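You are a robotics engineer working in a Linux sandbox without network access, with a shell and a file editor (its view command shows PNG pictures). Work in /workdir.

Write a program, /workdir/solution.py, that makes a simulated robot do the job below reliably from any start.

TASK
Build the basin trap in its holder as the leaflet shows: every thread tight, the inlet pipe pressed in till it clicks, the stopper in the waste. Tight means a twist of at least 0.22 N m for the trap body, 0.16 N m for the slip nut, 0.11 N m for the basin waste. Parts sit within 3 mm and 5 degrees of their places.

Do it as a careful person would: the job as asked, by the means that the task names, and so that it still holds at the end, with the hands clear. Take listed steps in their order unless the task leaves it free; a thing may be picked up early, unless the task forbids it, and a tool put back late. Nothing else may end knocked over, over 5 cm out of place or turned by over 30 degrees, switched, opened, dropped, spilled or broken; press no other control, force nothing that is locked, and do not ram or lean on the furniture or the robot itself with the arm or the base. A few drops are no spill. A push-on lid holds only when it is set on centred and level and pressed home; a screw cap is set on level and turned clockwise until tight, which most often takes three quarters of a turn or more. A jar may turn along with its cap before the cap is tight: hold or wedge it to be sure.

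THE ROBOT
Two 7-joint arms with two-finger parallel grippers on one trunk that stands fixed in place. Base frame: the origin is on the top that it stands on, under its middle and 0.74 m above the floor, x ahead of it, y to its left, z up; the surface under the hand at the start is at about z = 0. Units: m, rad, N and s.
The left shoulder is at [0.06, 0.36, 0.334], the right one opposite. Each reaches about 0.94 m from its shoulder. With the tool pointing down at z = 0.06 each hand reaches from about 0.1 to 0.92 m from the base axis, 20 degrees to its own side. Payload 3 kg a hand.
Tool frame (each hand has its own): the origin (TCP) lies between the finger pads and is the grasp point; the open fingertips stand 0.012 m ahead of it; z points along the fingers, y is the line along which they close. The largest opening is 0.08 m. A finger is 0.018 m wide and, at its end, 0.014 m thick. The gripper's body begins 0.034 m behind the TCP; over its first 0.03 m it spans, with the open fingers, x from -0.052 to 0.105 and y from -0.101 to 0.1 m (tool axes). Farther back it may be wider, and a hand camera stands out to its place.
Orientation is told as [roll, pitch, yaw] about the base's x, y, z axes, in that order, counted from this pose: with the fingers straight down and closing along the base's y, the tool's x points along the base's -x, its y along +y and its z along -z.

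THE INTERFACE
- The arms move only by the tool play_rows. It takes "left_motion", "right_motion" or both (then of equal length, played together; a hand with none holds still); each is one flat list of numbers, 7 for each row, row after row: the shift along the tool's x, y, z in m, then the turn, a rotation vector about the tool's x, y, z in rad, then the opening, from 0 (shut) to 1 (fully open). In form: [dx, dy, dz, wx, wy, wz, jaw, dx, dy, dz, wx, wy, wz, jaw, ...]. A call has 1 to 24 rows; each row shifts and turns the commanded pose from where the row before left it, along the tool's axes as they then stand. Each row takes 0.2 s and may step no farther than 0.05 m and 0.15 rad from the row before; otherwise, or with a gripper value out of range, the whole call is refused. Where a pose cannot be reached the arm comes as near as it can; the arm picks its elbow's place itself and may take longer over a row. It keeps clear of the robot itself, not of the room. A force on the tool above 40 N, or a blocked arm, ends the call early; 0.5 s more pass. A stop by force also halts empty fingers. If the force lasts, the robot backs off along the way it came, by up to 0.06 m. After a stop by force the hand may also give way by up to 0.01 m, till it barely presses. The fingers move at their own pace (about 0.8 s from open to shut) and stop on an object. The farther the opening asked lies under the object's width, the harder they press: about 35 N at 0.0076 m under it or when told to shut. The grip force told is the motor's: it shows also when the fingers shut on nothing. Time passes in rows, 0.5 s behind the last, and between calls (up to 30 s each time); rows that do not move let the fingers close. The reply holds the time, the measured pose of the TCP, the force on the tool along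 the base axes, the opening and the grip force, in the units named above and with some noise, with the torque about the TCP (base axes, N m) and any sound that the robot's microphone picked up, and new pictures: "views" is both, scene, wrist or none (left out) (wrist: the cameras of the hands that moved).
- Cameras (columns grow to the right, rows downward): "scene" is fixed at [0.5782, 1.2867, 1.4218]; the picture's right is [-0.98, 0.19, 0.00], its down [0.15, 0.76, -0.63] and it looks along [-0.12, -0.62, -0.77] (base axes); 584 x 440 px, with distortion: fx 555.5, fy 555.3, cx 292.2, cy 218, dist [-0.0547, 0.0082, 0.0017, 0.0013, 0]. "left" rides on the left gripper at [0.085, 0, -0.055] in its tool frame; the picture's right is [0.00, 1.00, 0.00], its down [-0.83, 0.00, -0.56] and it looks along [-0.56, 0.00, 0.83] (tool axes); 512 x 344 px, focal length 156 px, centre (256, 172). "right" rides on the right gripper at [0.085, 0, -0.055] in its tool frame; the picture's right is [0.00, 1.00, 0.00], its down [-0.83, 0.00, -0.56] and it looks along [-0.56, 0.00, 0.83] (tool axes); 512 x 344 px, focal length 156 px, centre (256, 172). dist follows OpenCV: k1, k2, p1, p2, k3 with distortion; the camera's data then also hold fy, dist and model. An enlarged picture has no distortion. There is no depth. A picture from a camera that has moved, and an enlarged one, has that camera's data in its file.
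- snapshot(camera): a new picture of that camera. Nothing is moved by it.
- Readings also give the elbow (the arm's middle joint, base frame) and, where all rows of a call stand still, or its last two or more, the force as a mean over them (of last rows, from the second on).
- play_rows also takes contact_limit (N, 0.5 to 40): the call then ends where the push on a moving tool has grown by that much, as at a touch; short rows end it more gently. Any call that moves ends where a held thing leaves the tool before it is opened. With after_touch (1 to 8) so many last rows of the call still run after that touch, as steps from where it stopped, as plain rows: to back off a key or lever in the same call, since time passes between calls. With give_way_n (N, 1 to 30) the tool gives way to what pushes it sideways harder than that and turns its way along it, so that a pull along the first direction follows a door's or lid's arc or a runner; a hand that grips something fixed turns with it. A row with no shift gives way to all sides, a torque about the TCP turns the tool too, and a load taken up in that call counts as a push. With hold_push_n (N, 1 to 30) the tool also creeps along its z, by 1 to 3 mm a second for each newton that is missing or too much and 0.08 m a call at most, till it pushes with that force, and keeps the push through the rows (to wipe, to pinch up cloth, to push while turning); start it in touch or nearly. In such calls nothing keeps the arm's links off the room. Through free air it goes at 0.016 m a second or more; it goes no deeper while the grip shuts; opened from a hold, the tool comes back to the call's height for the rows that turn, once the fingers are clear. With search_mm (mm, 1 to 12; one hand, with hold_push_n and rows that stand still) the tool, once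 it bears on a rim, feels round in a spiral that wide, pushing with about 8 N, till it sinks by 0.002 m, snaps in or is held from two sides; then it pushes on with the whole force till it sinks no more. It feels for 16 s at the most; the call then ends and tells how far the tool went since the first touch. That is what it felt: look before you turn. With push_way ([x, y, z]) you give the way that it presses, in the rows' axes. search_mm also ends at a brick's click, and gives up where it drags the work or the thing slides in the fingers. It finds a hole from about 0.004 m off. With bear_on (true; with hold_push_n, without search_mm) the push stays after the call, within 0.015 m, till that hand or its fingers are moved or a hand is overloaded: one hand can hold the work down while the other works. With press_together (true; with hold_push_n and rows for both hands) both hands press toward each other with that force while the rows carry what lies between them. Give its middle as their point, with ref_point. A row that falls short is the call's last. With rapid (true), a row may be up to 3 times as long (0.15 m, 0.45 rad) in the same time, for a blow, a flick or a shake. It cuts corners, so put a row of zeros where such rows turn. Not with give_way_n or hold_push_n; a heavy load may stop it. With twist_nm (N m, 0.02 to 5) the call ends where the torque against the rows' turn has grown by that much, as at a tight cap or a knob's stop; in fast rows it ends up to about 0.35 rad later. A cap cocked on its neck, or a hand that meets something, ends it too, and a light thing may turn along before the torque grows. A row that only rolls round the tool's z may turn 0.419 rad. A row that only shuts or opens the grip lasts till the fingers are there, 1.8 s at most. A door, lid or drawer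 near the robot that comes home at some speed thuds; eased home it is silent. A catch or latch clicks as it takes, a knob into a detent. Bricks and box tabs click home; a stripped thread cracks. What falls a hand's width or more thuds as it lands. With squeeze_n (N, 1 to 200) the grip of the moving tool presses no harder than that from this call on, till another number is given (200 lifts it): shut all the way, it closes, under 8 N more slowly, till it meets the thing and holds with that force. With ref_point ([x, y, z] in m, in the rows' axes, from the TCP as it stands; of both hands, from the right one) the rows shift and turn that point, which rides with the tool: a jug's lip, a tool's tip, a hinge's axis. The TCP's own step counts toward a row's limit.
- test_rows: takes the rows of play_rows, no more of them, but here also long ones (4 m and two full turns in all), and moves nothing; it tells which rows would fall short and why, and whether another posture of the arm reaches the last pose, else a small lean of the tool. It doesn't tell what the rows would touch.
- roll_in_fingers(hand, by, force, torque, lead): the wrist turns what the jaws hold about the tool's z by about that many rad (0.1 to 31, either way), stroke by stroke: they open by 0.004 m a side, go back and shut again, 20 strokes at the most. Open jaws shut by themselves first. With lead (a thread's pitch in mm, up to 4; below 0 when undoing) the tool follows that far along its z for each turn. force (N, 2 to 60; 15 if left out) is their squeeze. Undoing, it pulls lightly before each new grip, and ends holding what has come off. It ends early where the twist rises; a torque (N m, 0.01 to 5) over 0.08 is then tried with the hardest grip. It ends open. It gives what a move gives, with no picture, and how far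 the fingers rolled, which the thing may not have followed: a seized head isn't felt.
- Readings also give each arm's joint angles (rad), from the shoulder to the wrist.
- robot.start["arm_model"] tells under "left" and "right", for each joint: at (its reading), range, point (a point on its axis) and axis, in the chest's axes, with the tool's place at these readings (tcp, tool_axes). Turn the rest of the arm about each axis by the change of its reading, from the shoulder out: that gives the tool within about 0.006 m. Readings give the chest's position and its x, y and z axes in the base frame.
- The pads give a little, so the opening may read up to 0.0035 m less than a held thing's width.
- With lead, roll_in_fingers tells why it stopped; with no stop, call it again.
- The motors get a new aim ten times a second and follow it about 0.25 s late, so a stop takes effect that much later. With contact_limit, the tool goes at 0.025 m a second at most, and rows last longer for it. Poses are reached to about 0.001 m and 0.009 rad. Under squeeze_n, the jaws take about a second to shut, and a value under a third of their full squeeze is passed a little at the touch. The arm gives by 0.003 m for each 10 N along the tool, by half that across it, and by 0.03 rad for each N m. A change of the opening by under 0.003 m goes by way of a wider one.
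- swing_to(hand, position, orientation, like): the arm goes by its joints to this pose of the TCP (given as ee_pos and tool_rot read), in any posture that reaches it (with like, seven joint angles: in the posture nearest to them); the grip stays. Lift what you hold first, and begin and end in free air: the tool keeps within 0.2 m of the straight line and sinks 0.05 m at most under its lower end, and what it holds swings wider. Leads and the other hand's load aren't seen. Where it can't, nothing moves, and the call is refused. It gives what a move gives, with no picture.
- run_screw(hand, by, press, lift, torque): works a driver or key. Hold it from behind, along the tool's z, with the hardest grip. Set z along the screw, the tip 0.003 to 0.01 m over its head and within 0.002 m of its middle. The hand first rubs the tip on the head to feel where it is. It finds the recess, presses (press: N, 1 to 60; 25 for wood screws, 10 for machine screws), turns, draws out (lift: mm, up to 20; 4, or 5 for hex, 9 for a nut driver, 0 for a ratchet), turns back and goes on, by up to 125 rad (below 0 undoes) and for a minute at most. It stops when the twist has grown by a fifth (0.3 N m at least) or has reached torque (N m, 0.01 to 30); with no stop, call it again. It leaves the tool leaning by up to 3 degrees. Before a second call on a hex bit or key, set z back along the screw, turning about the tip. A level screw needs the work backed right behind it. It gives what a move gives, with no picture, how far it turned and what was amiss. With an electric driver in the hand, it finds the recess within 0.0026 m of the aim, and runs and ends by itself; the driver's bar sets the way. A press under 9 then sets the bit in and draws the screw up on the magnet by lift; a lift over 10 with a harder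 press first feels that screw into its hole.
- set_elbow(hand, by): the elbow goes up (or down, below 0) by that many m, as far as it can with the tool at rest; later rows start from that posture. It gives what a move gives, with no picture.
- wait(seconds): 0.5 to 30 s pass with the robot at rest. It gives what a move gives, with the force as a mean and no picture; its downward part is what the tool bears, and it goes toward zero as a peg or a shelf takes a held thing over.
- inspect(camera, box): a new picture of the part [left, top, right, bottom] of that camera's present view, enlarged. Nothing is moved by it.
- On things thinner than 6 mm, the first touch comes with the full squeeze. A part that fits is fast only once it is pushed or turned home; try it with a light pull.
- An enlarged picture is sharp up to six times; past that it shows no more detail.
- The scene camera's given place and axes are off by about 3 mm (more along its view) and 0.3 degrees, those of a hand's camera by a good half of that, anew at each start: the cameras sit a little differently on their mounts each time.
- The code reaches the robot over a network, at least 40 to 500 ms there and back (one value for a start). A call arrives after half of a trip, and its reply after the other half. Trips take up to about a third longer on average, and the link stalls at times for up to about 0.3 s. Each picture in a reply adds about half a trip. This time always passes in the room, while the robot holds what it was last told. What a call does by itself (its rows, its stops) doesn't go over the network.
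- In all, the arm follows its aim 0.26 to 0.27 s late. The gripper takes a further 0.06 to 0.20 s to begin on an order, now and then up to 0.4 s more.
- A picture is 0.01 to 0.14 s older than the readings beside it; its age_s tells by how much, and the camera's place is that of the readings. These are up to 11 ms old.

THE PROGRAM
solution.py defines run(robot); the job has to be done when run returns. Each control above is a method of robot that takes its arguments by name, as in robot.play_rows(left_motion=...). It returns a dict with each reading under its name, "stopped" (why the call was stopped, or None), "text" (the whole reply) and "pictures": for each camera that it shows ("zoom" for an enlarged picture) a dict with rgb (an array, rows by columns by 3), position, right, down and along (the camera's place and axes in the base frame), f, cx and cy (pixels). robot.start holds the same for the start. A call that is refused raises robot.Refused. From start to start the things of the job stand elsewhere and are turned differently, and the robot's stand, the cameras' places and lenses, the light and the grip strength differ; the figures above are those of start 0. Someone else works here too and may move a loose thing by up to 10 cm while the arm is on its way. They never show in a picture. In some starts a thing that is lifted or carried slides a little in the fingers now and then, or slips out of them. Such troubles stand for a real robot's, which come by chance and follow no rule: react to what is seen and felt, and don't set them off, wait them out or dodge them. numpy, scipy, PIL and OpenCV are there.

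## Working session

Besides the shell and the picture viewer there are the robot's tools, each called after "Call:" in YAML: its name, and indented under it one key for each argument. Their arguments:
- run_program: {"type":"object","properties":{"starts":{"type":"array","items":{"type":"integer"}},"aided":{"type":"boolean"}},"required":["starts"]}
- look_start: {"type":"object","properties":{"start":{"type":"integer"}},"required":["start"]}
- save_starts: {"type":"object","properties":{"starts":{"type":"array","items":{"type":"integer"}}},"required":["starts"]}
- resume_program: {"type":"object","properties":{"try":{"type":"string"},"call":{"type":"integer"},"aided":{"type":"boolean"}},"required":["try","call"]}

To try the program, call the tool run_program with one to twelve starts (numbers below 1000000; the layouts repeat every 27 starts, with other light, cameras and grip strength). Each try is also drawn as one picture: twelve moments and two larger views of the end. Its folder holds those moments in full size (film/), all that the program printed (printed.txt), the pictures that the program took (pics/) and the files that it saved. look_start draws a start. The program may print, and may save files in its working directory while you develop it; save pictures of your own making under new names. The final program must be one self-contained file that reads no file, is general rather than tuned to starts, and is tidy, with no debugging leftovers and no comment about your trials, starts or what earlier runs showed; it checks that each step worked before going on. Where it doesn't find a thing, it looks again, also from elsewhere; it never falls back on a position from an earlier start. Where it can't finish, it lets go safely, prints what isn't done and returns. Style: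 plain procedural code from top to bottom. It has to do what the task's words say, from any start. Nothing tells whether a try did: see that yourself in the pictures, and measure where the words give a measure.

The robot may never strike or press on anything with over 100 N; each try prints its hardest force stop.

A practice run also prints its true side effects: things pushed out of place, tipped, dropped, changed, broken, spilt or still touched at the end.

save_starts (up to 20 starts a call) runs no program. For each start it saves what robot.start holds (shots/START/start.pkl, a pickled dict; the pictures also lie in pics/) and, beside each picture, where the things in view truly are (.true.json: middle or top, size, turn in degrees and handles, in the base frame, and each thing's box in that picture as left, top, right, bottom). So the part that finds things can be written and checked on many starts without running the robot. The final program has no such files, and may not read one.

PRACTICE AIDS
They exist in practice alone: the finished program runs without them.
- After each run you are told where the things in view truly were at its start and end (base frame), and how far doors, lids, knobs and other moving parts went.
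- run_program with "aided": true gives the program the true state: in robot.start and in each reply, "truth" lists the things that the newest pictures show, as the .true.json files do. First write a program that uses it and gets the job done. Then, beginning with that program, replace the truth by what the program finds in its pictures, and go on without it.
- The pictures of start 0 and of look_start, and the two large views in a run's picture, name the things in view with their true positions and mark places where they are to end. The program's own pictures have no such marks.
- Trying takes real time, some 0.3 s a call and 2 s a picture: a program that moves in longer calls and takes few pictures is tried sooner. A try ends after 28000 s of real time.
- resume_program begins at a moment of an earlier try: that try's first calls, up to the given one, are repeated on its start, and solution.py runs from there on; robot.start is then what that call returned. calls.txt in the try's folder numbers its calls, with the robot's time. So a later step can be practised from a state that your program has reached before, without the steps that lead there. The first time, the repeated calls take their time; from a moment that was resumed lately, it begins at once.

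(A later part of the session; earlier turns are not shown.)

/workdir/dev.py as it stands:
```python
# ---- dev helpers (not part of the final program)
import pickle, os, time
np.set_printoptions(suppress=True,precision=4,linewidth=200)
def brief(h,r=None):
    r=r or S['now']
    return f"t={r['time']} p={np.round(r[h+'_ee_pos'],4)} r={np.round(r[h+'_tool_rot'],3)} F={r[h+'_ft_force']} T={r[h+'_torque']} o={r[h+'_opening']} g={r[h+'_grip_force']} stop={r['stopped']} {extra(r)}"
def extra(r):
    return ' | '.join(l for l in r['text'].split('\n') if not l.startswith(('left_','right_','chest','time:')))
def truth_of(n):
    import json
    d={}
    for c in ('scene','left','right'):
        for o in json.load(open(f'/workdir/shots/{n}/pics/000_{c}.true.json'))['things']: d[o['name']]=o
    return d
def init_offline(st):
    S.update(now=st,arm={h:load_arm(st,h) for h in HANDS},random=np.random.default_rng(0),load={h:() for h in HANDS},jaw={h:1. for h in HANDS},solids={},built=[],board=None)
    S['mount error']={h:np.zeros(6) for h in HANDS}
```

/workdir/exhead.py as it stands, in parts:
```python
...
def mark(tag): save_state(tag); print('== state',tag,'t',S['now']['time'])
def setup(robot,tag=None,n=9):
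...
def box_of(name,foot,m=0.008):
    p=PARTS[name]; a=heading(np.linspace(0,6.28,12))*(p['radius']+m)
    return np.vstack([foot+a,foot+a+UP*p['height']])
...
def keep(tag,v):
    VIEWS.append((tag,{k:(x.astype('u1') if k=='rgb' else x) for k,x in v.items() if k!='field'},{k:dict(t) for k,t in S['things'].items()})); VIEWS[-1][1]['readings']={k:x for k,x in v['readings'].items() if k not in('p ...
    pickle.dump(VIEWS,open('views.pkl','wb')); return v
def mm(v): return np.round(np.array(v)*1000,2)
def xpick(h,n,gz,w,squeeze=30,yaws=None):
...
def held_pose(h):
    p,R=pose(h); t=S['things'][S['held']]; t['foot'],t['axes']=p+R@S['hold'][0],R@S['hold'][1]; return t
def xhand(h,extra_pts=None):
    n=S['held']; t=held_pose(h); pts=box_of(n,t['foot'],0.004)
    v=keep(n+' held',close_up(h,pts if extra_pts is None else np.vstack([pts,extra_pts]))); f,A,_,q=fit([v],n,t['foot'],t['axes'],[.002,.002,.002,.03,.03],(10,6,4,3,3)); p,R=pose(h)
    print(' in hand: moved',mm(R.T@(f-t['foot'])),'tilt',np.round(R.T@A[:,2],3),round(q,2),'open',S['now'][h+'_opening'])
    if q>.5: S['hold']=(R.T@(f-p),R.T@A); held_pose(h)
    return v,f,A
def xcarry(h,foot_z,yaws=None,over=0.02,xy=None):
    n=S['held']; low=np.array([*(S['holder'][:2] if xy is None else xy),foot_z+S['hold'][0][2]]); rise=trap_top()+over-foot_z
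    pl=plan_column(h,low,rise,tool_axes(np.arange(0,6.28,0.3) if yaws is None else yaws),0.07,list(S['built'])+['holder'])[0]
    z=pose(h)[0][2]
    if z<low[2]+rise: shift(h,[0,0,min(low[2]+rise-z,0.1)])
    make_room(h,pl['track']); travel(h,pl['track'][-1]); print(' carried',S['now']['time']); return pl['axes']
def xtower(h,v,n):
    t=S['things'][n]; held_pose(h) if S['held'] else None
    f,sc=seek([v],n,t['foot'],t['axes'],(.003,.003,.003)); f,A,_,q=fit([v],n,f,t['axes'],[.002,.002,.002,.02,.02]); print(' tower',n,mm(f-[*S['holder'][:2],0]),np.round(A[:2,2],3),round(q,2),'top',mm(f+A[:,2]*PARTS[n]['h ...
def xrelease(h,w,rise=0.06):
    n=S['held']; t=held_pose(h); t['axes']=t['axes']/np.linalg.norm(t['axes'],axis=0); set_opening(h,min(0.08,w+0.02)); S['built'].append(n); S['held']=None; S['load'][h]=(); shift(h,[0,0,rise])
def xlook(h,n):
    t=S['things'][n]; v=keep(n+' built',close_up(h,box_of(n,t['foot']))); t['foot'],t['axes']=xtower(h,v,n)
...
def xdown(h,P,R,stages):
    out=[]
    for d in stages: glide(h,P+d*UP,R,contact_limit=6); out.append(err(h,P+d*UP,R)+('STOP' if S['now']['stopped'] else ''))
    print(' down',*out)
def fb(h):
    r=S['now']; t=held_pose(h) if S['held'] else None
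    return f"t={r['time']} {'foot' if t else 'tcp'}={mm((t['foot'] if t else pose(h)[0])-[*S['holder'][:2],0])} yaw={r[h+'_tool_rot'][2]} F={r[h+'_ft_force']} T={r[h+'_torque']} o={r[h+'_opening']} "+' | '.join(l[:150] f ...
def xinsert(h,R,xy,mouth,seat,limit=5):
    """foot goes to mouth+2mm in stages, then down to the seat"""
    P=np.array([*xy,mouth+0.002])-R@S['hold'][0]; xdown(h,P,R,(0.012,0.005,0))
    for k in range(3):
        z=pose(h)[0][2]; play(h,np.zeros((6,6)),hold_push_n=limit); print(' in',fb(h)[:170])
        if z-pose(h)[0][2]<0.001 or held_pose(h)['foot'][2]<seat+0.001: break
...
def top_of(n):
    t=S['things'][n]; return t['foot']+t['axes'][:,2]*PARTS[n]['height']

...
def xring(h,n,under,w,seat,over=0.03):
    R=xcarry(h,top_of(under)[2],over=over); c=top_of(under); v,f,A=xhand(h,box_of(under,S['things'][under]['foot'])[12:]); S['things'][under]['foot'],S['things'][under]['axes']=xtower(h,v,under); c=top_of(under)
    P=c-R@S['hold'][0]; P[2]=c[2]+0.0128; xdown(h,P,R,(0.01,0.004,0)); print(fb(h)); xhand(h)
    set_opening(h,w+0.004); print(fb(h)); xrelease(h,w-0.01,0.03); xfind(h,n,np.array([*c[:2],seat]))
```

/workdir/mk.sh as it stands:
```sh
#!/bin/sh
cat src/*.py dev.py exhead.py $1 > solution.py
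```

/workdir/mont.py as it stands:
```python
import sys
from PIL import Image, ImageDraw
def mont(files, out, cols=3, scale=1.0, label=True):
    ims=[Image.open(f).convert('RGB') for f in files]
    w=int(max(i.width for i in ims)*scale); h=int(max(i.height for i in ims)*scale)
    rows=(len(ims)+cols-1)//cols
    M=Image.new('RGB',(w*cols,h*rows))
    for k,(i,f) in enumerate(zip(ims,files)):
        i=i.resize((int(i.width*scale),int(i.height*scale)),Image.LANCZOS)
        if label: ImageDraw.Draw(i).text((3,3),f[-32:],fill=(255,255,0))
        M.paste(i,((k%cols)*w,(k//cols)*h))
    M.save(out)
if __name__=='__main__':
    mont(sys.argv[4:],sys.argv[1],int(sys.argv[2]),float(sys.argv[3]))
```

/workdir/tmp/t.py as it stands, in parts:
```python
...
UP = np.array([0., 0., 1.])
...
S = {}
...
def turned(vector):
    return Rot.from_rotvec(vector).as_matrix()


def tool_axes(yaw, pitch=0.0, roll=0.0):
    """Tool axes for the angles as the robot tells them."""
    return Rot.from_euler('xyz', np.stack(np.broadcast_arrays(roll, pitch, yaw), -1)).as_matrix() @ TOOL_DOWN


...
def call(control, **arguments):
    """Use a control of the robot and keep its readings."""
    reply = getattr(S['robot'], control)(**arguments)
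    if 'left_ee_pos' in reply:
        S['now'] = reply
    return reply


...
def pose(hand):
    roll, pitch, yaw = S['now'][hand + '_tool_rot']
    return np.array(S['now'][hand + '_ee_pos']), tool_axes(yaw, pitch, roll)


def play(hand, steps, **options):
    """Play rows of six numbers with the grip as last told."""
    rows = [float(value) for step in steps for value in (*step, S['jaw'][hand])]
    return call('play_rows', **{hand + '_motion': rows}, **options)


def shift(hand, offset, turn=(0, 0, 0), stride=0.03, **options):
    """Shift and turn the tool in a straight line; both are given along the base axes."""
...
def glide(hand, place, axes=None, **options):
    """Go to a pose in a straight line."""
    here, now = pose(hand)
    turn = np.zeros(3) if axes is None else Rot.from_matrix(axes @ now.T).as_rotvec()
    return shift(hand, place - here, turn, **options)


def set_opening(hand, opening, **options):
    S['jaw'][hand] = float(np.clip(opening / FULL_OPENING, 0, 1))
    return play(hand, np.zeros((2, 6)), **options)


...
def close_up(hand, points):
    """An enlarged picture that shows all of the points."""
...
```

Call:
resume_program:
  try: "020_start9"
  call: 120

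```text
start 9: the program ran to its end; ended at 225 s after 1 calls; force stops 0; side effects: none; picture: runs/021_start9/film.png
truly, at the start (base frame, m): trap cup middle [0.197, 0.065, 0.026], turned -43.0 degrees; hair catcher middle [0.34, 0.501, 0.026], turned -18.0 degrees; cup seal middle [0.306, 0.32, 0.02], turned -80.0 degrees; dip pipe middle [0.325, -0.125, 0.055], turned -84.0 degrees; neck seal middle [0.319, 0.246, 0.021], turned -80.0 degrees; waste washer middle [0.33, 0.177, 0.02], turned -80.0 degrees; waste stopper middle [0.164, 0.227, 0.014], turned 78.0 degrees; trap body middle [0.481, 0.302, 0.037], turned 80.0 degrees; slip nut middle [0.456, -0.071, 0.012], turned 53.0 degrees; inlet pipe middle [0.453, -0.199, 0.024], turned -72.0 degrees; basin waste middle [0.173, -0.106, 0.019], turned -32.0 degrees; trap leaflet middle [0.627, -0.031, 0.133], turned -97.0 degrees; seal board middle [0.318, 0.25, 0.009], turned -80.0 degrees
truly, at the end (base frame, m): trap cup middle [0.34, 0.05, 0.036], turned -92.0 degrees; cup seal middle [0.339, 0.05, 0.052], turned -137.0 degrees; dip pipe middle [0.325, -0.125, 0.055], turned -84.0 degrees; neck seal middle [0.319, 0.246, 0.021], turned -80.0 degrees; waste washer middle [0.33, 0.177, 0.02], turned -80.0 degrees; waste stopper middle [0.164, 0.227, 0.014], turned 78.0 degrees; trap body middle [0.329, 0.058, 0.091], turned 143.0 degrees; slip nut middle [0.456, -0.071, 0.012], turned 53.0 degrees; inlet pipe middle [0.453, -0.199, 0.024], turned -72.0 degrees; basin waste middle [0.173, -0.106, 0.019], turned -32.0 degrees; seal board middle [0.318, 0.25, 0.009], turned -80.0 degrees; trap leaflet middle [0.627, -0.031, 0.133], turned -97.0 degrees
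[ 2.347  0.925 -1.379  2.314  1.168  1.025  2.066] [-2.402 -0.101 -0.098  2.149 -0.007  1.093 -0.791] [0.0074] [-3.6477  2.0769]
t=224.7 foot=[-1.57  0.23 55.95] yaw=0.664 F=[1.2, 0.2, 0.3] T=[-0.01, -0.01, 0.0] o=0.0591 fingers rolled: 7.435 | strokes: 5 | stopped: the twist at the wrist rose to the torque asked for
fingers rolled: 7.435 | strokes: 5 | stopped: the twist at the wrist rose to the torque asked for
{'stopped': 'the twist at the wrist rose to the torque asked for', 'time': 224.7, 'fingers rolled': 7.435, 'strokes': 5, 'pictures': {}}
== state h t 224.7
```

```bash
cd /workdir
cat > ex5.py <<'E'
def run(robot):
    setup(robot,'h'); h='right'; S['jaw'][h]=0.059/.08
    xrelease(h,0.04); t=S['things']['trap body']; t['foot']=np.array([*S['holder'][:2],0.054]); t['axes']=turned(UP*np.radians(143)); xlook(h,'trap body'); mark('i')
    xpick(h,'dip pipe',0.106,0.032,25)
    R=xcarry(h,0.038,over=0.02); v,f,A=xhand(h,box_of('trap body',S['things']['trap body']['foot'])[12:]); t['foot'],t['axes']=xtower(h,v,'trap body'); c=top_of('trap body')
    xinsert(h,R,c[:2],c[2],0.038,4); mark('j')
    if held_pose(h)['foot'][2]>0.042: return
    xrelease(h,0.035); xlook(h,'dip pipe'); mark('k')
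    xpick(h,'neck seal',0.0105,0.039,10); mark('l')
    xring(h,'neck seal','dip pipe',0.039,0.130); mark('m')
E
./mk.sh ex5.py
```

```text
(no output)
```

Call:
resume_program:
  try: "021_start9"
  call: 121

```text
start 9: the program ran to its end; ended at 252 s after 22 calls; force stops 0; side effects: bt tube is still touched; picture: runs/022_start9/film.png
truly, at the start (base frame, m): trap cup middle [0.197, 0.065, 0.026], turned -43.0 degrees; hair catcher middle [0.34, 0.501, 0.026], turned -18.0 degrees; cup seal middle [0.306, 0.32, 0.02], turned -80.0 degrees; dip pipe middle [0.325, -0.125, 0.055], turned -84.0 degrees; neck seal middle [0.319, 0.246, 0.021], turned -80.0 degrees; waste washer middle [0.33, 0.177, 0.02], turned -80.0 degrees; waste stopper middle [0.164, 0.227, 0.014], turned 78.0 degrees; trap body middle [0.481, 0.302, 0.037], turned 80.0 degrees; slip nut middle [0.456, -0.071, 0.012], turned 53.0 degrees; inlet pipe middle [0.453, -0.199, 0.024], turned -72.0 degrees; basin waste middle [0.173, -0.106, 0.019], turned -32.0 degrees; trap leaflet middle [0.627, -0.031, 0.133], turned -97.0 degrees; seal board middle [0.318, 0.25, 0.009], turned -80.0 degrees
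truly, at the end (base frame, m): trap cup middle [0.34, 0.05, 0.036], turned -92.0 degrees; hair catcher middle [0.341, 0.05, 0.049], turned -19.0 degrees; dip pipe middle [0.34, 0.05, 0.156], turned -33.0 degrees; neck seal middle [0.319, 0.246, 0.021], turned -80.0 degrees; waste washer middle [0.33, 0.177, 0.02], turned -80.0 degrees; waste stopper middle [0.164, 0.227, 0.014], turned 78.0 degrees; trap body middle [0.329, 0.058, 0.091], turned 143.0 degrees; slip nut middle [0.456, -0.071, 0.012], turned 53.0 degrees; inlet pipe middle [0.453, -0.199, 0.024], turned -72.0 degrees; basin waste middle [0.173, -0.106, 0.019], turned -32.0 degrees; seal board middle [0.318, 0.25, 0.009], turned -80.0 degrees; trap leaflet middle [0.627, -0.031, 0.133], turned -97.0 degrees
 tower trap body [ 0.27  0.04 54.02] [-0.004 -0.001] 0.73 top [ -0.03  -0.03 128.02]
== state i t 226.9
dip pipe seen [ 325.79 -125.35    0.  ] 0.93 cost 0.21 gap 0.079
 down [ 0.41 -0.05  0.3 ][ 1. -2. -1.] [-0.09  0.15 -1.2 ][ 1. -2. -1.] [ 0.01 -0.05  0.4 ][-1.  7. -1.]
 grip 0.0315 26.7 [1.1, 0.4, 0.0]
 hold [ -0.76  -0.27 106.5 ]
 in hand: moved [-0.55 -0.02 -0.35] tilt [ 0.011 -0.001 -1.   ] 0.85 open 0.0315
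 carried 243.3
 in hand: moved [ 0.77 -0.63  0.32] tilt [ 0.007  0.001 -1.   ] 0.88 open 0.0315
 tower trap body [ 0.23  0.18 54.48] [-0.006 -0.004] 0.67 top [ -0.22  -0.13 128.48]
 down [0.11 0.33 0.26][ 0.  5. -3.] [-0.49 -0.67 -0.44][0. 4. 6.] [ 0.51 -0.47  0.66][-0. -6. -3.]
 in t=248.5 foot=[  0.41  -0.34 121.04] yaw=1.497 F=[0.3, 1.1, -0.2] T=[-0.04, -0.01, 0.01] o=0.0315 
 in t=250.5 foot=[  0.74   0.16 111.14] yaw=1.497 F=[-0.8, 0.0, -0.7] T=[0.0, -0.04, 0.02] o=0.0315 
 in t=252.4 foot=[  0.61  -0.14 100.84] yaw=1.497 F=[-0.2, 0.7, -0.5] T=[0.0, -0.01, -0.03] o=0.0315 
== state j t 252.4
```

```bash
cd /workdir && d=$(ls -d runs/* | tail -1); head -7 $d/printed.txt; tail -1 $d/calls.txt;  python3 mont.py tmp/a.png 4 0.6 $(ls $d/pics/*zoom*.png | tail -8)
```

```text
 tower trap body [ 0.27  0.04 54.02] [-0.004 -0.001] 0.73 top [ -0.03  -0.03 128.02]
== state i t 226.9
dip pipe seen [ 325.79 -125.35    0.  ] 0.93 cost 0.21 gap 0.079
 down [ 0.41 -0.05  0.3 ][ 1. -2. -1.] [-0.09  0.15 -1.2 ][ 1. -2. -1.] [ 0.01 -0.05  0.4 ][-1.  7. -1.]
 grip 0.0315 26.7 [1.1, 0.4, 0.0]
 hold [ -0.76  -0.27 106.5 ]
 in hand: moved [-0.55 -0.02 -0.35] tilt [ 0.011 -0.001 -1.   ] 0.85 open 0.0315
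143 252.4 s play_rows
```

View /workdir/tmp/a.png

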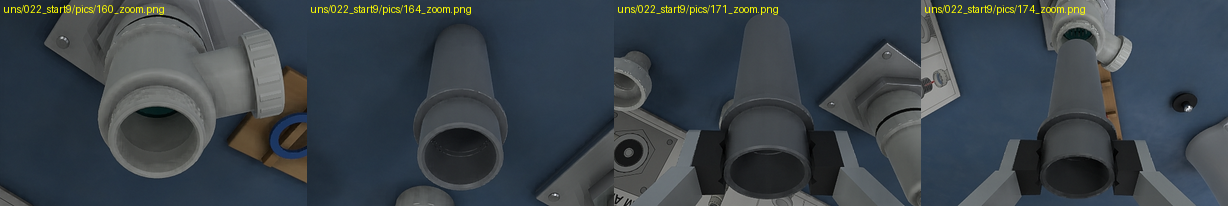

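```bash
cd /workdir && python3 - <<'E'
p='/workdir/exhead.py'; s=open(p).read()
s=s.replace("""    for k in range(3):
        z=pose(h)[0][2]; play""","""    xpush(h,seat,limit)
def xpush(h,seat,limit):
    for k in range(4):
        d=held_pose(h)['foot'][2]-seat-0.003
        if d>0.002: shift(h,[0,0,-d],stride=0.005,contact_limit=limit+1); print(' sh',fb(h)[:120])
        z=pose(h)[0][2]; play""")
open(p,'w').write(s)
E
cat > ex5.py <<'E'
def run(robot):
    setup(robot,'j'); h='right'
    xpush(h,0.038,4)
    if held_pose(h)['foot'][2]>0.042: return
    xrelease(h,0.035); xlook(h,'dip pipe'); mark('k')
    xpick(h,'neck seal',0.0105,0.039,10); mark('l')
    xring(h,'neck seal','dip pipe',0.039,0.130); mark('m')
E
./mk.sh ex5.py
```

```text
(no output)
```

Call:
resume_program:
  try: "022_start9"
  call: 143

```text
start 9: the program ran to its end; ended at 289 s after 27 calls; force stops 0; side effects: none; picture: runs/023_start9/film.png
truly, at the start (base frame, m): trap cup middle [0.197, 0.065, 0.026], turned -43.0 degrees; hair catcher middle [0.34, 0.501, 0.026], turned -18.0 degrees; cup seal middle [0.306, 0.32, 0.02], turned -80.0 degrees; dip pipe middle [0.325, -0.125, 0.055], turned -84.0 degrees; neck seal middle [0.319, 0.246, 0.021], turned -80.0 degrees; waste washer middle [0.33, 0.177, 0.02], turned -80.0 degrees; waste stopper middle [0.164, 0.227, 0.014], turned 78.0 degrees; trap body middle [0.481, 0.302, 0.037], turned 80.0 degrees; slip nut middle [0.456, -0.071, 0.012], turned 53.0 degrees; inlet pipe middle [0.453, -0.199, 0.024], turned -72.0 degrees; basin waste middle [0.173, -0.106, 0.019], turned -32.0 degrees; trap leaflet middle [0.627, -0.031, 0.133], turned -97.0 degrees; seal board middle [0.318, 0.25, 0.009],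 turned -80.0 degrees
truly, at the end (base frame, m): trap cup middle [0.34, 0.05, 0.036], turned -92.0 degrees; dip pipe middle [0.341, 0.049, 0.095], turned -32.0 degrees; neck seal middle [0.34, 0.05, 0.147], turned -22.0 degrees; waste washer middle [0.33, 0.177, 0.02], turned -80.0 degrees; waste stopper middle [0.164, 0.227, 0.014], turned 78.0 degrees; trap body middle [0.329, 0.058, 0.091], turned 143.0 degrees; slip nut middle [0.456, -0.071, 0.012], turned 53.0 degrees; inlet pipe middle [0.453, -0.199, 0.024], turned -72.0 degrees; basin waste middle [0.173, -0.106, 0.019], turned -32.0 degrees; seal board middle [0.318, 0.25, 0.009], turned -80.0 degrees; trap leaflet middle [0.627, -0.031, 0.133], turned -97.0 degrees
 sh t=255.1 foot=[ 1.08 -0.6  40.73] yaw=1.505 F=[1.0, 0.5, 0.1] T=[-0.03, 0.03, -0.01] o=0.0314 
 in t=257.0 foot=[ 1.18 -0.3  39.83] yaw=1.505 F=[-0.9, -0.2, 3.8] T=[-0.08, 0.05, 0.01] o=0.0314 
 tower dip pipe [ 0.68 -0.06 39.21] [-0.002 -0.005] 0.94 top [  0.48  -0.66 149.21]
== state k t 259.9
neck seal seen [319.08 245.72  18.  ] 0.84 cost 1.5 gap 0.008
 down [-0.18  0.38 -0.1 ][-3.  5.  0.] [ 0.02 -0.82 -0.2 ][ 8. -3.  0.] [-0.28  1.88 -0.1 ][-3.  5.  0.]
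 grip 0.0182 7.8 [0.4, -0.3, -0.2]
 hold [-0.06 -1.07 10.5 ]
 in hand: moved [ 0.41  0.03 -0.8 ] tilt [ 0.006 -0.009 -1.   ] 0.28 open 0.0182
== state l t 275.1
 carried 280.5
 in hand: moved [ 0.98  0.36 -1.53] tilt [-0.001  0.006 -1.   ] 0.65 open 0.0182
 tower dip pipe [ 0.6  -0.89 39.27] [-0.001 -0.001] 0.89 top [  0.53  -1.   149.27]
 down [ 0.63  1.41 -0.57][ 1.  2. -3.] [-0.47 -0.49  0.33][ 1. -6.  6.] [-0.17  0.41  0.23][ 1.  2. -5.]
t=284.9 foot=[  0.34  -0.59 153.32] yaw=1.195 F=[-0.3, -0.1, -0.1] T=[-0.01, -0.03, -0.02] o=0.0182 
 in hand: moved [ 1.38 -0.02 -0.98] tilt [-0.013  0.007 -1.   ] 0.58 open 0.0182
t=286.6 foot=[ -0.04  -1.98 154.2 ] yaw=1.195 F=[-0.1, 0.3, 0.2] T=[-0.01, -0.02, 0.0] o=0.0432 
 found neck seal [  0.38   0.08 128.8 ] [-0.005 -0.153] 0.76
== state m t 288.8
```

```bash
cd /workdir && d=$(ls -d runs/* | tail -1); head -5 $d/printed.txt; tail -1 $d/calls.txt;  python3 mont.py tmp/a.png 3 0.8 $(ls $d/pics/*zoom*.png | tail -6)
```

```text
 sh t=255.1 foot=[ 1.08 -0.6  40.73] yaw=1.505 F=[1.0, 0.5, 0.1] T=[-0.03, 0.03, -0.01] o=0.0314 
 in t=257.0 foot=[ 1.18 -0.3  39.83] yaw=1.505 F=[-0.9, -0.2, 3.8] T=[-0.08, 0.05, 0.01] o=0.0314 
 tower dip pipe [ 0.68 -0.06 39.21] [-0.002 -0.005] 0.94 top [  0.48  -0.66 149.21]
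== state k t 259.9
neck seal seen [319.08 245.72  18.  ] 0.84 cost 1.5 gap 0.008
170 288.9 s inspect
```

View /workdir/tmp/a.png

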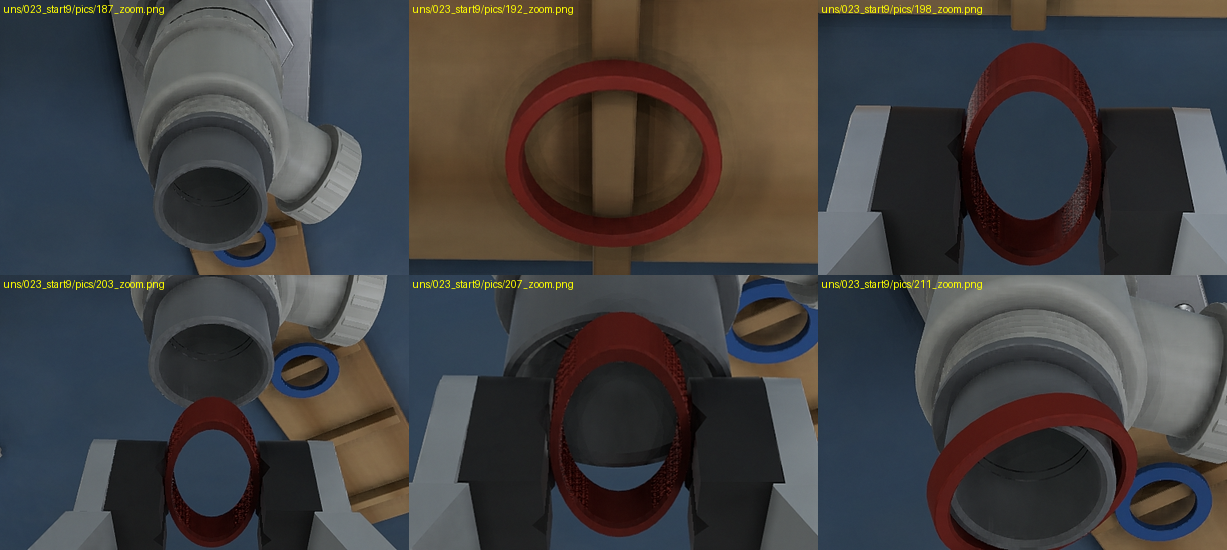

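```bash
cd /workdir
python3 - <<'E'
import cv2,numpy as np
a=cv2.imread('/workdir/runs/023_start9/pics/192_zoom.png')[60:320,110:400]; b=cv2.imread('/workdir/runs/023_start9/pics/211_zoom.png')[84:344,120:410]
g=lambda x:(255*(x/255.*1.5).clip(0,1)**.7).astype('u1')
cv2.imwrite('/workdir/tmp/a.png',cv2.resize(np.hstack([g(a),g(b)]),None,fx=2,fy=2,interpolation=cv2.INTER_CUBIC))
E
grep -n "" runs/023_start9/calls.txt | tail -27 | cut -d: -f2 | tr '\n' ';'
```

```text
144 255.1 s play_rows;145 257.0 s play_rows;146 258.9 s play_rows;147 259.9 s play_rows;148 260.1 s inspect;149 262.3 s swing_to;150 264.7 s swing_to;151 266.0 s play_rows;152 266.1 s inspect;153 267.9 s play_rows;154 269.1 s play_rows;155 270.2 s play_rows;156 273.8 s play_rows;157 275.1 s play_rows;158 275.2 s inspect;159 277.1 s play_rows;160 278.8 s swing_to;161 280.5 s swing_to;162 280.7 s inspect;163 282.6 s play_rows;164 283.5 s play_rows;165 284.9 s play_rows;166 285.1 s inspect;167 286.6 s play_rows;168 287.9 s play_rows;169 288.8 s play_rows;170 288.9 s inspect;
```

View /workdir/tmp/a.png

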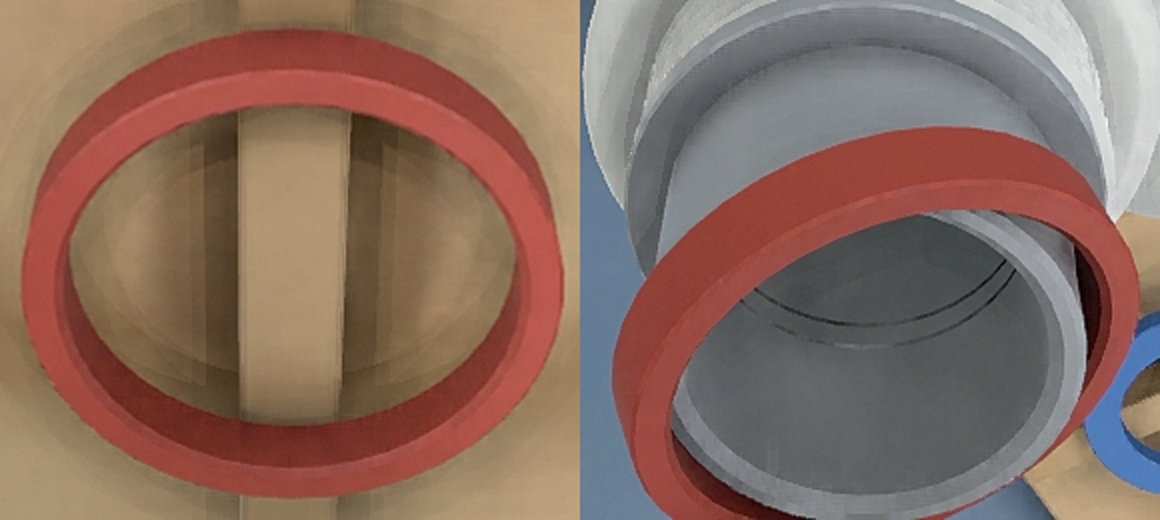

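```bash
cd /workdir && cat > ex5.py <<'E'
def run(robot):
    setup(robot,'m'); h='right'; c=top_of('dip pipe'); n='neck seal'
    for k in range(2):
        R=tool_axes(1.195+k*np.pi/2); set_opening(h,0.052); glide(h,c+0.03*UP,R); xdown(h,c+0.002*UP,R,(0.012,0))
        set_opening(h,0.0395,squeeze_n=10); print(fb(h)); keep('nudge',close_up(h,box_of(n,c-0.015*UP,0.012)))
        set_opening(h,0.052); glide(h,c+0.04*UP,R); keep('nudge',close_up(h,box_of(n,c-0.015*UP,0.012)))
    S['things'][n]=dict(foot=np.array([*c[:2],0.1315]),axes=np.eye(3)); mark('n')
E
./mk.sh ex5.py
```

```text
(no output)
```

Call:
resume_program:
  try: "023_start9"
  call: 169

```text
start 9: the program ran to its end; ended at 308 s after 18 calls; force stops 0; side effects: none; picture: runs/024_start9/film.png
truly, at the start (base frame, m): trap cup middle [0.197, 0.065, 0.026], turned -43.0 degrees; hair catcher middle [0.34, 0.501, 0.026], turned -18.0 degrees; cup seal middle [0.306, 0.32, 0.02], turned -80.0 degrees; dip pipe middle [0.325, -0.125, 0.055], turned -84.0 degrees; neck seal middle [0.319, 0.246, 0.021], turned -80.0 degrees; waste washer middle [0.33, 0.177, 0.02], turned -80.0 degrees; waste stopper middle [0.164, 0.227, 0.014], turned 78.0 degrees; trap body middle [0.481, 0.302, 0.037], turned 80.0 degrees; slip nut middle [0.456, -0.071, 0.012], turned 53.0 degrees; inlet pipe middle [0.453, -0.199, 0.024], turned -72.0 degrees; basin waste middle [0.173, -0.106, 0.019], turned -32.0 degrees; trap leaflet middle [0.627, -0.031, 0.133], turned -97.0 degrees; seal board middle [0.318, 0.25, 0.009], turned -80.0 degrees
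truly, at the end (base frame, m): trap cup middle [0.34, 0.05, 0.036], turned -92.0 degrees; dip pipe middle [0.34, 0.049, 0.095], turned -33.0 degrees; neck seal middle [0.339, 0.05, 0.147], turned -22.0 degrees; waste washer middle [0.33, 0.177, 0.02], turned -80.0 degrees; waste stopper middle [0.164, 0.227, 0.014], turned 78.0 degrees; trap body middle [0.329, 0.058, 0.091], turned 143.0 degrees; slip nut middle [0.456, -0.071, 0.012], turned 53.0 degrees; inlet pipe middle [0.453, -0.199, 0.024], turned -72.0 degrees; basin waste middle [0.173, -0.106, 0.019], turned -32.0 degrees; seal board middle [0.318, 0.251, 0.009], turned -80.0 degrees; trap leaflet middle [0.627, -0.031, 0.133], turned -97.0 degrees
 down [-0.1  -1.07 -0.57][-3. -1. -3.] [ 0.7   1.03 -0.87][4. 0. 4.]
t=294.1 tcp=[  1.13   0.03 150.8 ] yaw=1.199 F=[0.4, -0.1, -0.5] T=[-0.02, 0.03, 0.01] o=0.04 
 down [ 0.5  -0.77 -0.87][-3. -1. -3.] [ 0.9  -0.37  1.03][-1. -2. -3.]
t=305.4 tcp=[  1.53  -1.37 152.5 ] yaw=2.763 F=[0.2, 0.0, 0.0] T=[0.04, 0.01, 0.0] o=0.0399 
== state n t 308.2
```

```bash
cd /workdir && d=$(ls -d runs/* | tail -1); tail -1 $d/calls.txt;  python3 mont.py tmp/a.png 4 0.6 $(ls $d/pics/*zoom*.png | tail -4)
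```

```text
187 308.3 s inspect
```

View /workdir/tmp/a.png

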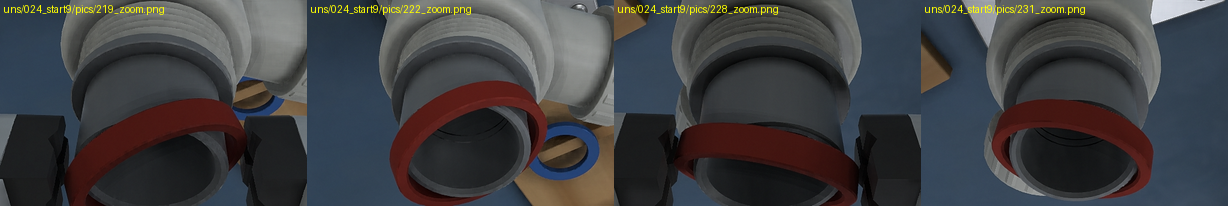

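```bash
cd /workdir; cat > ex5.py <<'E'
def run(robot):
    setup(robot,'n'); h='right'; c=top_of('dip pipe'); n='neck seal'
    p0,R0=pose(h); out=[]
    def rec(): out.append([*mm(R0.T@(pose(h)[0]-p0)),*np.round(Rot.from_matrix(R0.T@pose(h)[1]).as_rotvec()*1000)[:2]])
    for k in range(3): play(h,np.zeros((1,6))); rec()
    for d in [1]*8+[-1]*8: play(h,[[d*0.0002,0,0,0,0,0]]); rec()
    for d in [1]*6+[-1]*6: play(h,[[0,d*0.0002,0,0,0,0]]); rec()
    for k in range(2): call('wait',seconds=1); rec()
    for r in np.array(out).T: print(' '.join('%.1f'%v for v in r))
    R=tool_axes(2.3); set_opening(h,0.035); xdown(h,c+0.022*UP,R,(0.01,0))
    shift(h,[0,0,-0.022],stride=0.002,contact_limit=2); print(fb(h)[:140]); keep('nudge',close_up(h,box_of(n,c-0.015*UP,0.012)))
    play(h,np.zeros((5,6)),hold_push_n=2);  print(fb(h)[:140]); glide(h,c+0.04*UP,R); keep('nudge',close_up(h,box_of(n,c-0.015*UP,0.012)))
E
./mk.sh ex5.py
```

```text
(no output)
```

Call:
resume_program:
  try: "024_start9"
  call: 187

```text
start 9: the program ran to its end; ended at 348 s after 41 calls; force stops 0; side effects: none; picture: runs/025_start9/film.png
truly, at the start (base frame, m): trap cup middle [0.197, 0.065, 0.026], turned -43.0 degrees; hair catcher middle [0.34, 0.501, 0.026], turned -18.0 degrees; cup seal middle [0.306, 0.32, 0.02], turned -80.0 degrees; dip pipe middle [0.325, -0.125, 0.055], turned -84.0 degrees; neck seal middle [0.319, 0.246, 0.021], turned -80.0 degrees; waste washer middle [0.33, 0.177, 0.02], turned -80.0 degrees; waste stopper middle [0.164, 0.227, 0.014], turned 78.0 degrees; trap body middle [0.481, 0.302, 0.037], turned 80.0 degrees; slip nut middle [0.456, -0.071, 0.012], turned 53.0 degrees; inlet pipe middle [0.453, -0.199, 0.024],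 turned -72.0 degrees; basin waste middle [0.173, -0.106, 0.019], turned -32.0 degrees; trap leaflet middle [0.627, -0.031, 0.133], turned -97.0 degrees; seal board middle [0.318, 0.25, 0.009], turned -80.0 degrees
truly, at the end (base frame, m): trap cup middle [0.34, 0.05, 0.036], turned -92.0 degrees; dip pipe middle [0.34, 0.049, 0.095], turned -33.0 degrees; neck seal middle [0.339, 0.05, 0.147], turned -22.0 degrees; waste washer middle [0.33, 0.177, 0.02], turned -80.0 degrees; waste stopper middle [0.164, 0.227, 0.014], turned 78.0 degrees; trap body middle [0.329, 0.058, 0.091], turned 143.0 degrees; slip nut middle [0.456, -0.071, 0.012], turned 53.0 degrees; inlet pipe middle [0.453, -0.199, 0.024], turned -72.0 degrees; basin waste middle [0.173, -0.106, 0.019], turned -32.0 degrees; seal board middle [0.318, 0.251, 0.009], turned -80.0 degrees; trap leaflet middle [0.627, -0.031, 0.133], turned -97.0 degrees
-0.1 -0.1 -0.1 -0.1 -0.1 -0.7 -0.5 -0.5 -0.5 -0.5 0.4 0.3 0.3 -0.8 -0.8 -0.8 -0.8 -0.7 -0.8 -0.9 -0.6 -1.5 -1.4 -0.9 -0.9 -0.9 -0.9 -1.2 -1.0 -2.3 -2.2 -2.2 -2.2
0.3 0.3 0.3 0.3 0.3 -0.6 -0.5 -0.5 -0.5 -0.5 -1.2 -1.2 -1.3 -0.6 -0.6 -0.6 -0.6 -0.6 -0.6 -0.3 -0.5 -0.1 -0.1 0.8 0.8 0.8 0.8 -0.1 0.2 -0.3 -0.2 -0.2 -0.2
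0.2 0.2 0.2 0.2 0.2 0.3 0.4 0.3 0.3 0.3 1.5 1.4 1.4 1.4 1.3 1.3 1.4 1.3 1.4 1.4 1.4 0.5 0.5 0.7 0.6 0.6 0.6 0.8 0.9 1.1 1.1 1.1 1.1
-2.0 -2.0 -2.0 -2.0 -2.0 -2.0 -2.0 -2.0 -2.0 -2.0 -2.0 -2.0 -2.0 -2.0 -2.0 -2.0 -2.0 -2.0 -2.0 -2.0 -2.0 -2.0 -2.0 -2.0 -2.0 -2.0 -2.0 0.0 -2.0 -2.0 -2.0 -2.0 -2.0
0.0 0.0 0.0 0.0 0.0 0.0 0.0 0.0 0.0 0.0 0.0 0.0 0.0 0.0 0.0 0.0 0.0 0.0 0.0 0.0 0.0 0.0 0.0 0.0 0.0 0.0 0.0 0.0 0.0 0.0 0.0 0.0 0.0
 down [ 0.3   0.13 -0.17][-1. -2. -5.] [ 1.2  -1.17  0.43][-1. -1.  7.]
t=344.5 tcp=[  1.83  -0.97 166.4 ] yaw=2.307 F=[-0.1, 0.3, 1.3] T=[-0.01, 0.01, 0.01] o=0.0348 stopped in row 4 (right hand): the force on t
t=346.4 tcp=[  1.83  -0.97 165.9 ] yaw=2.307 F=[0.2, -0.1, 2.4] T=[-0.04, 0.0, 0.01] o=0.0348
```

```bash
cd /workdir && d=$(ls -d runs/* | tail -1); tail -1 $d/calls.txt;  python3 mont.py tmp/a.png 2 0.6 $(ls $d/pics/*zoom*.png | tail -2)
```

```text
228 347.4 s inspect
```

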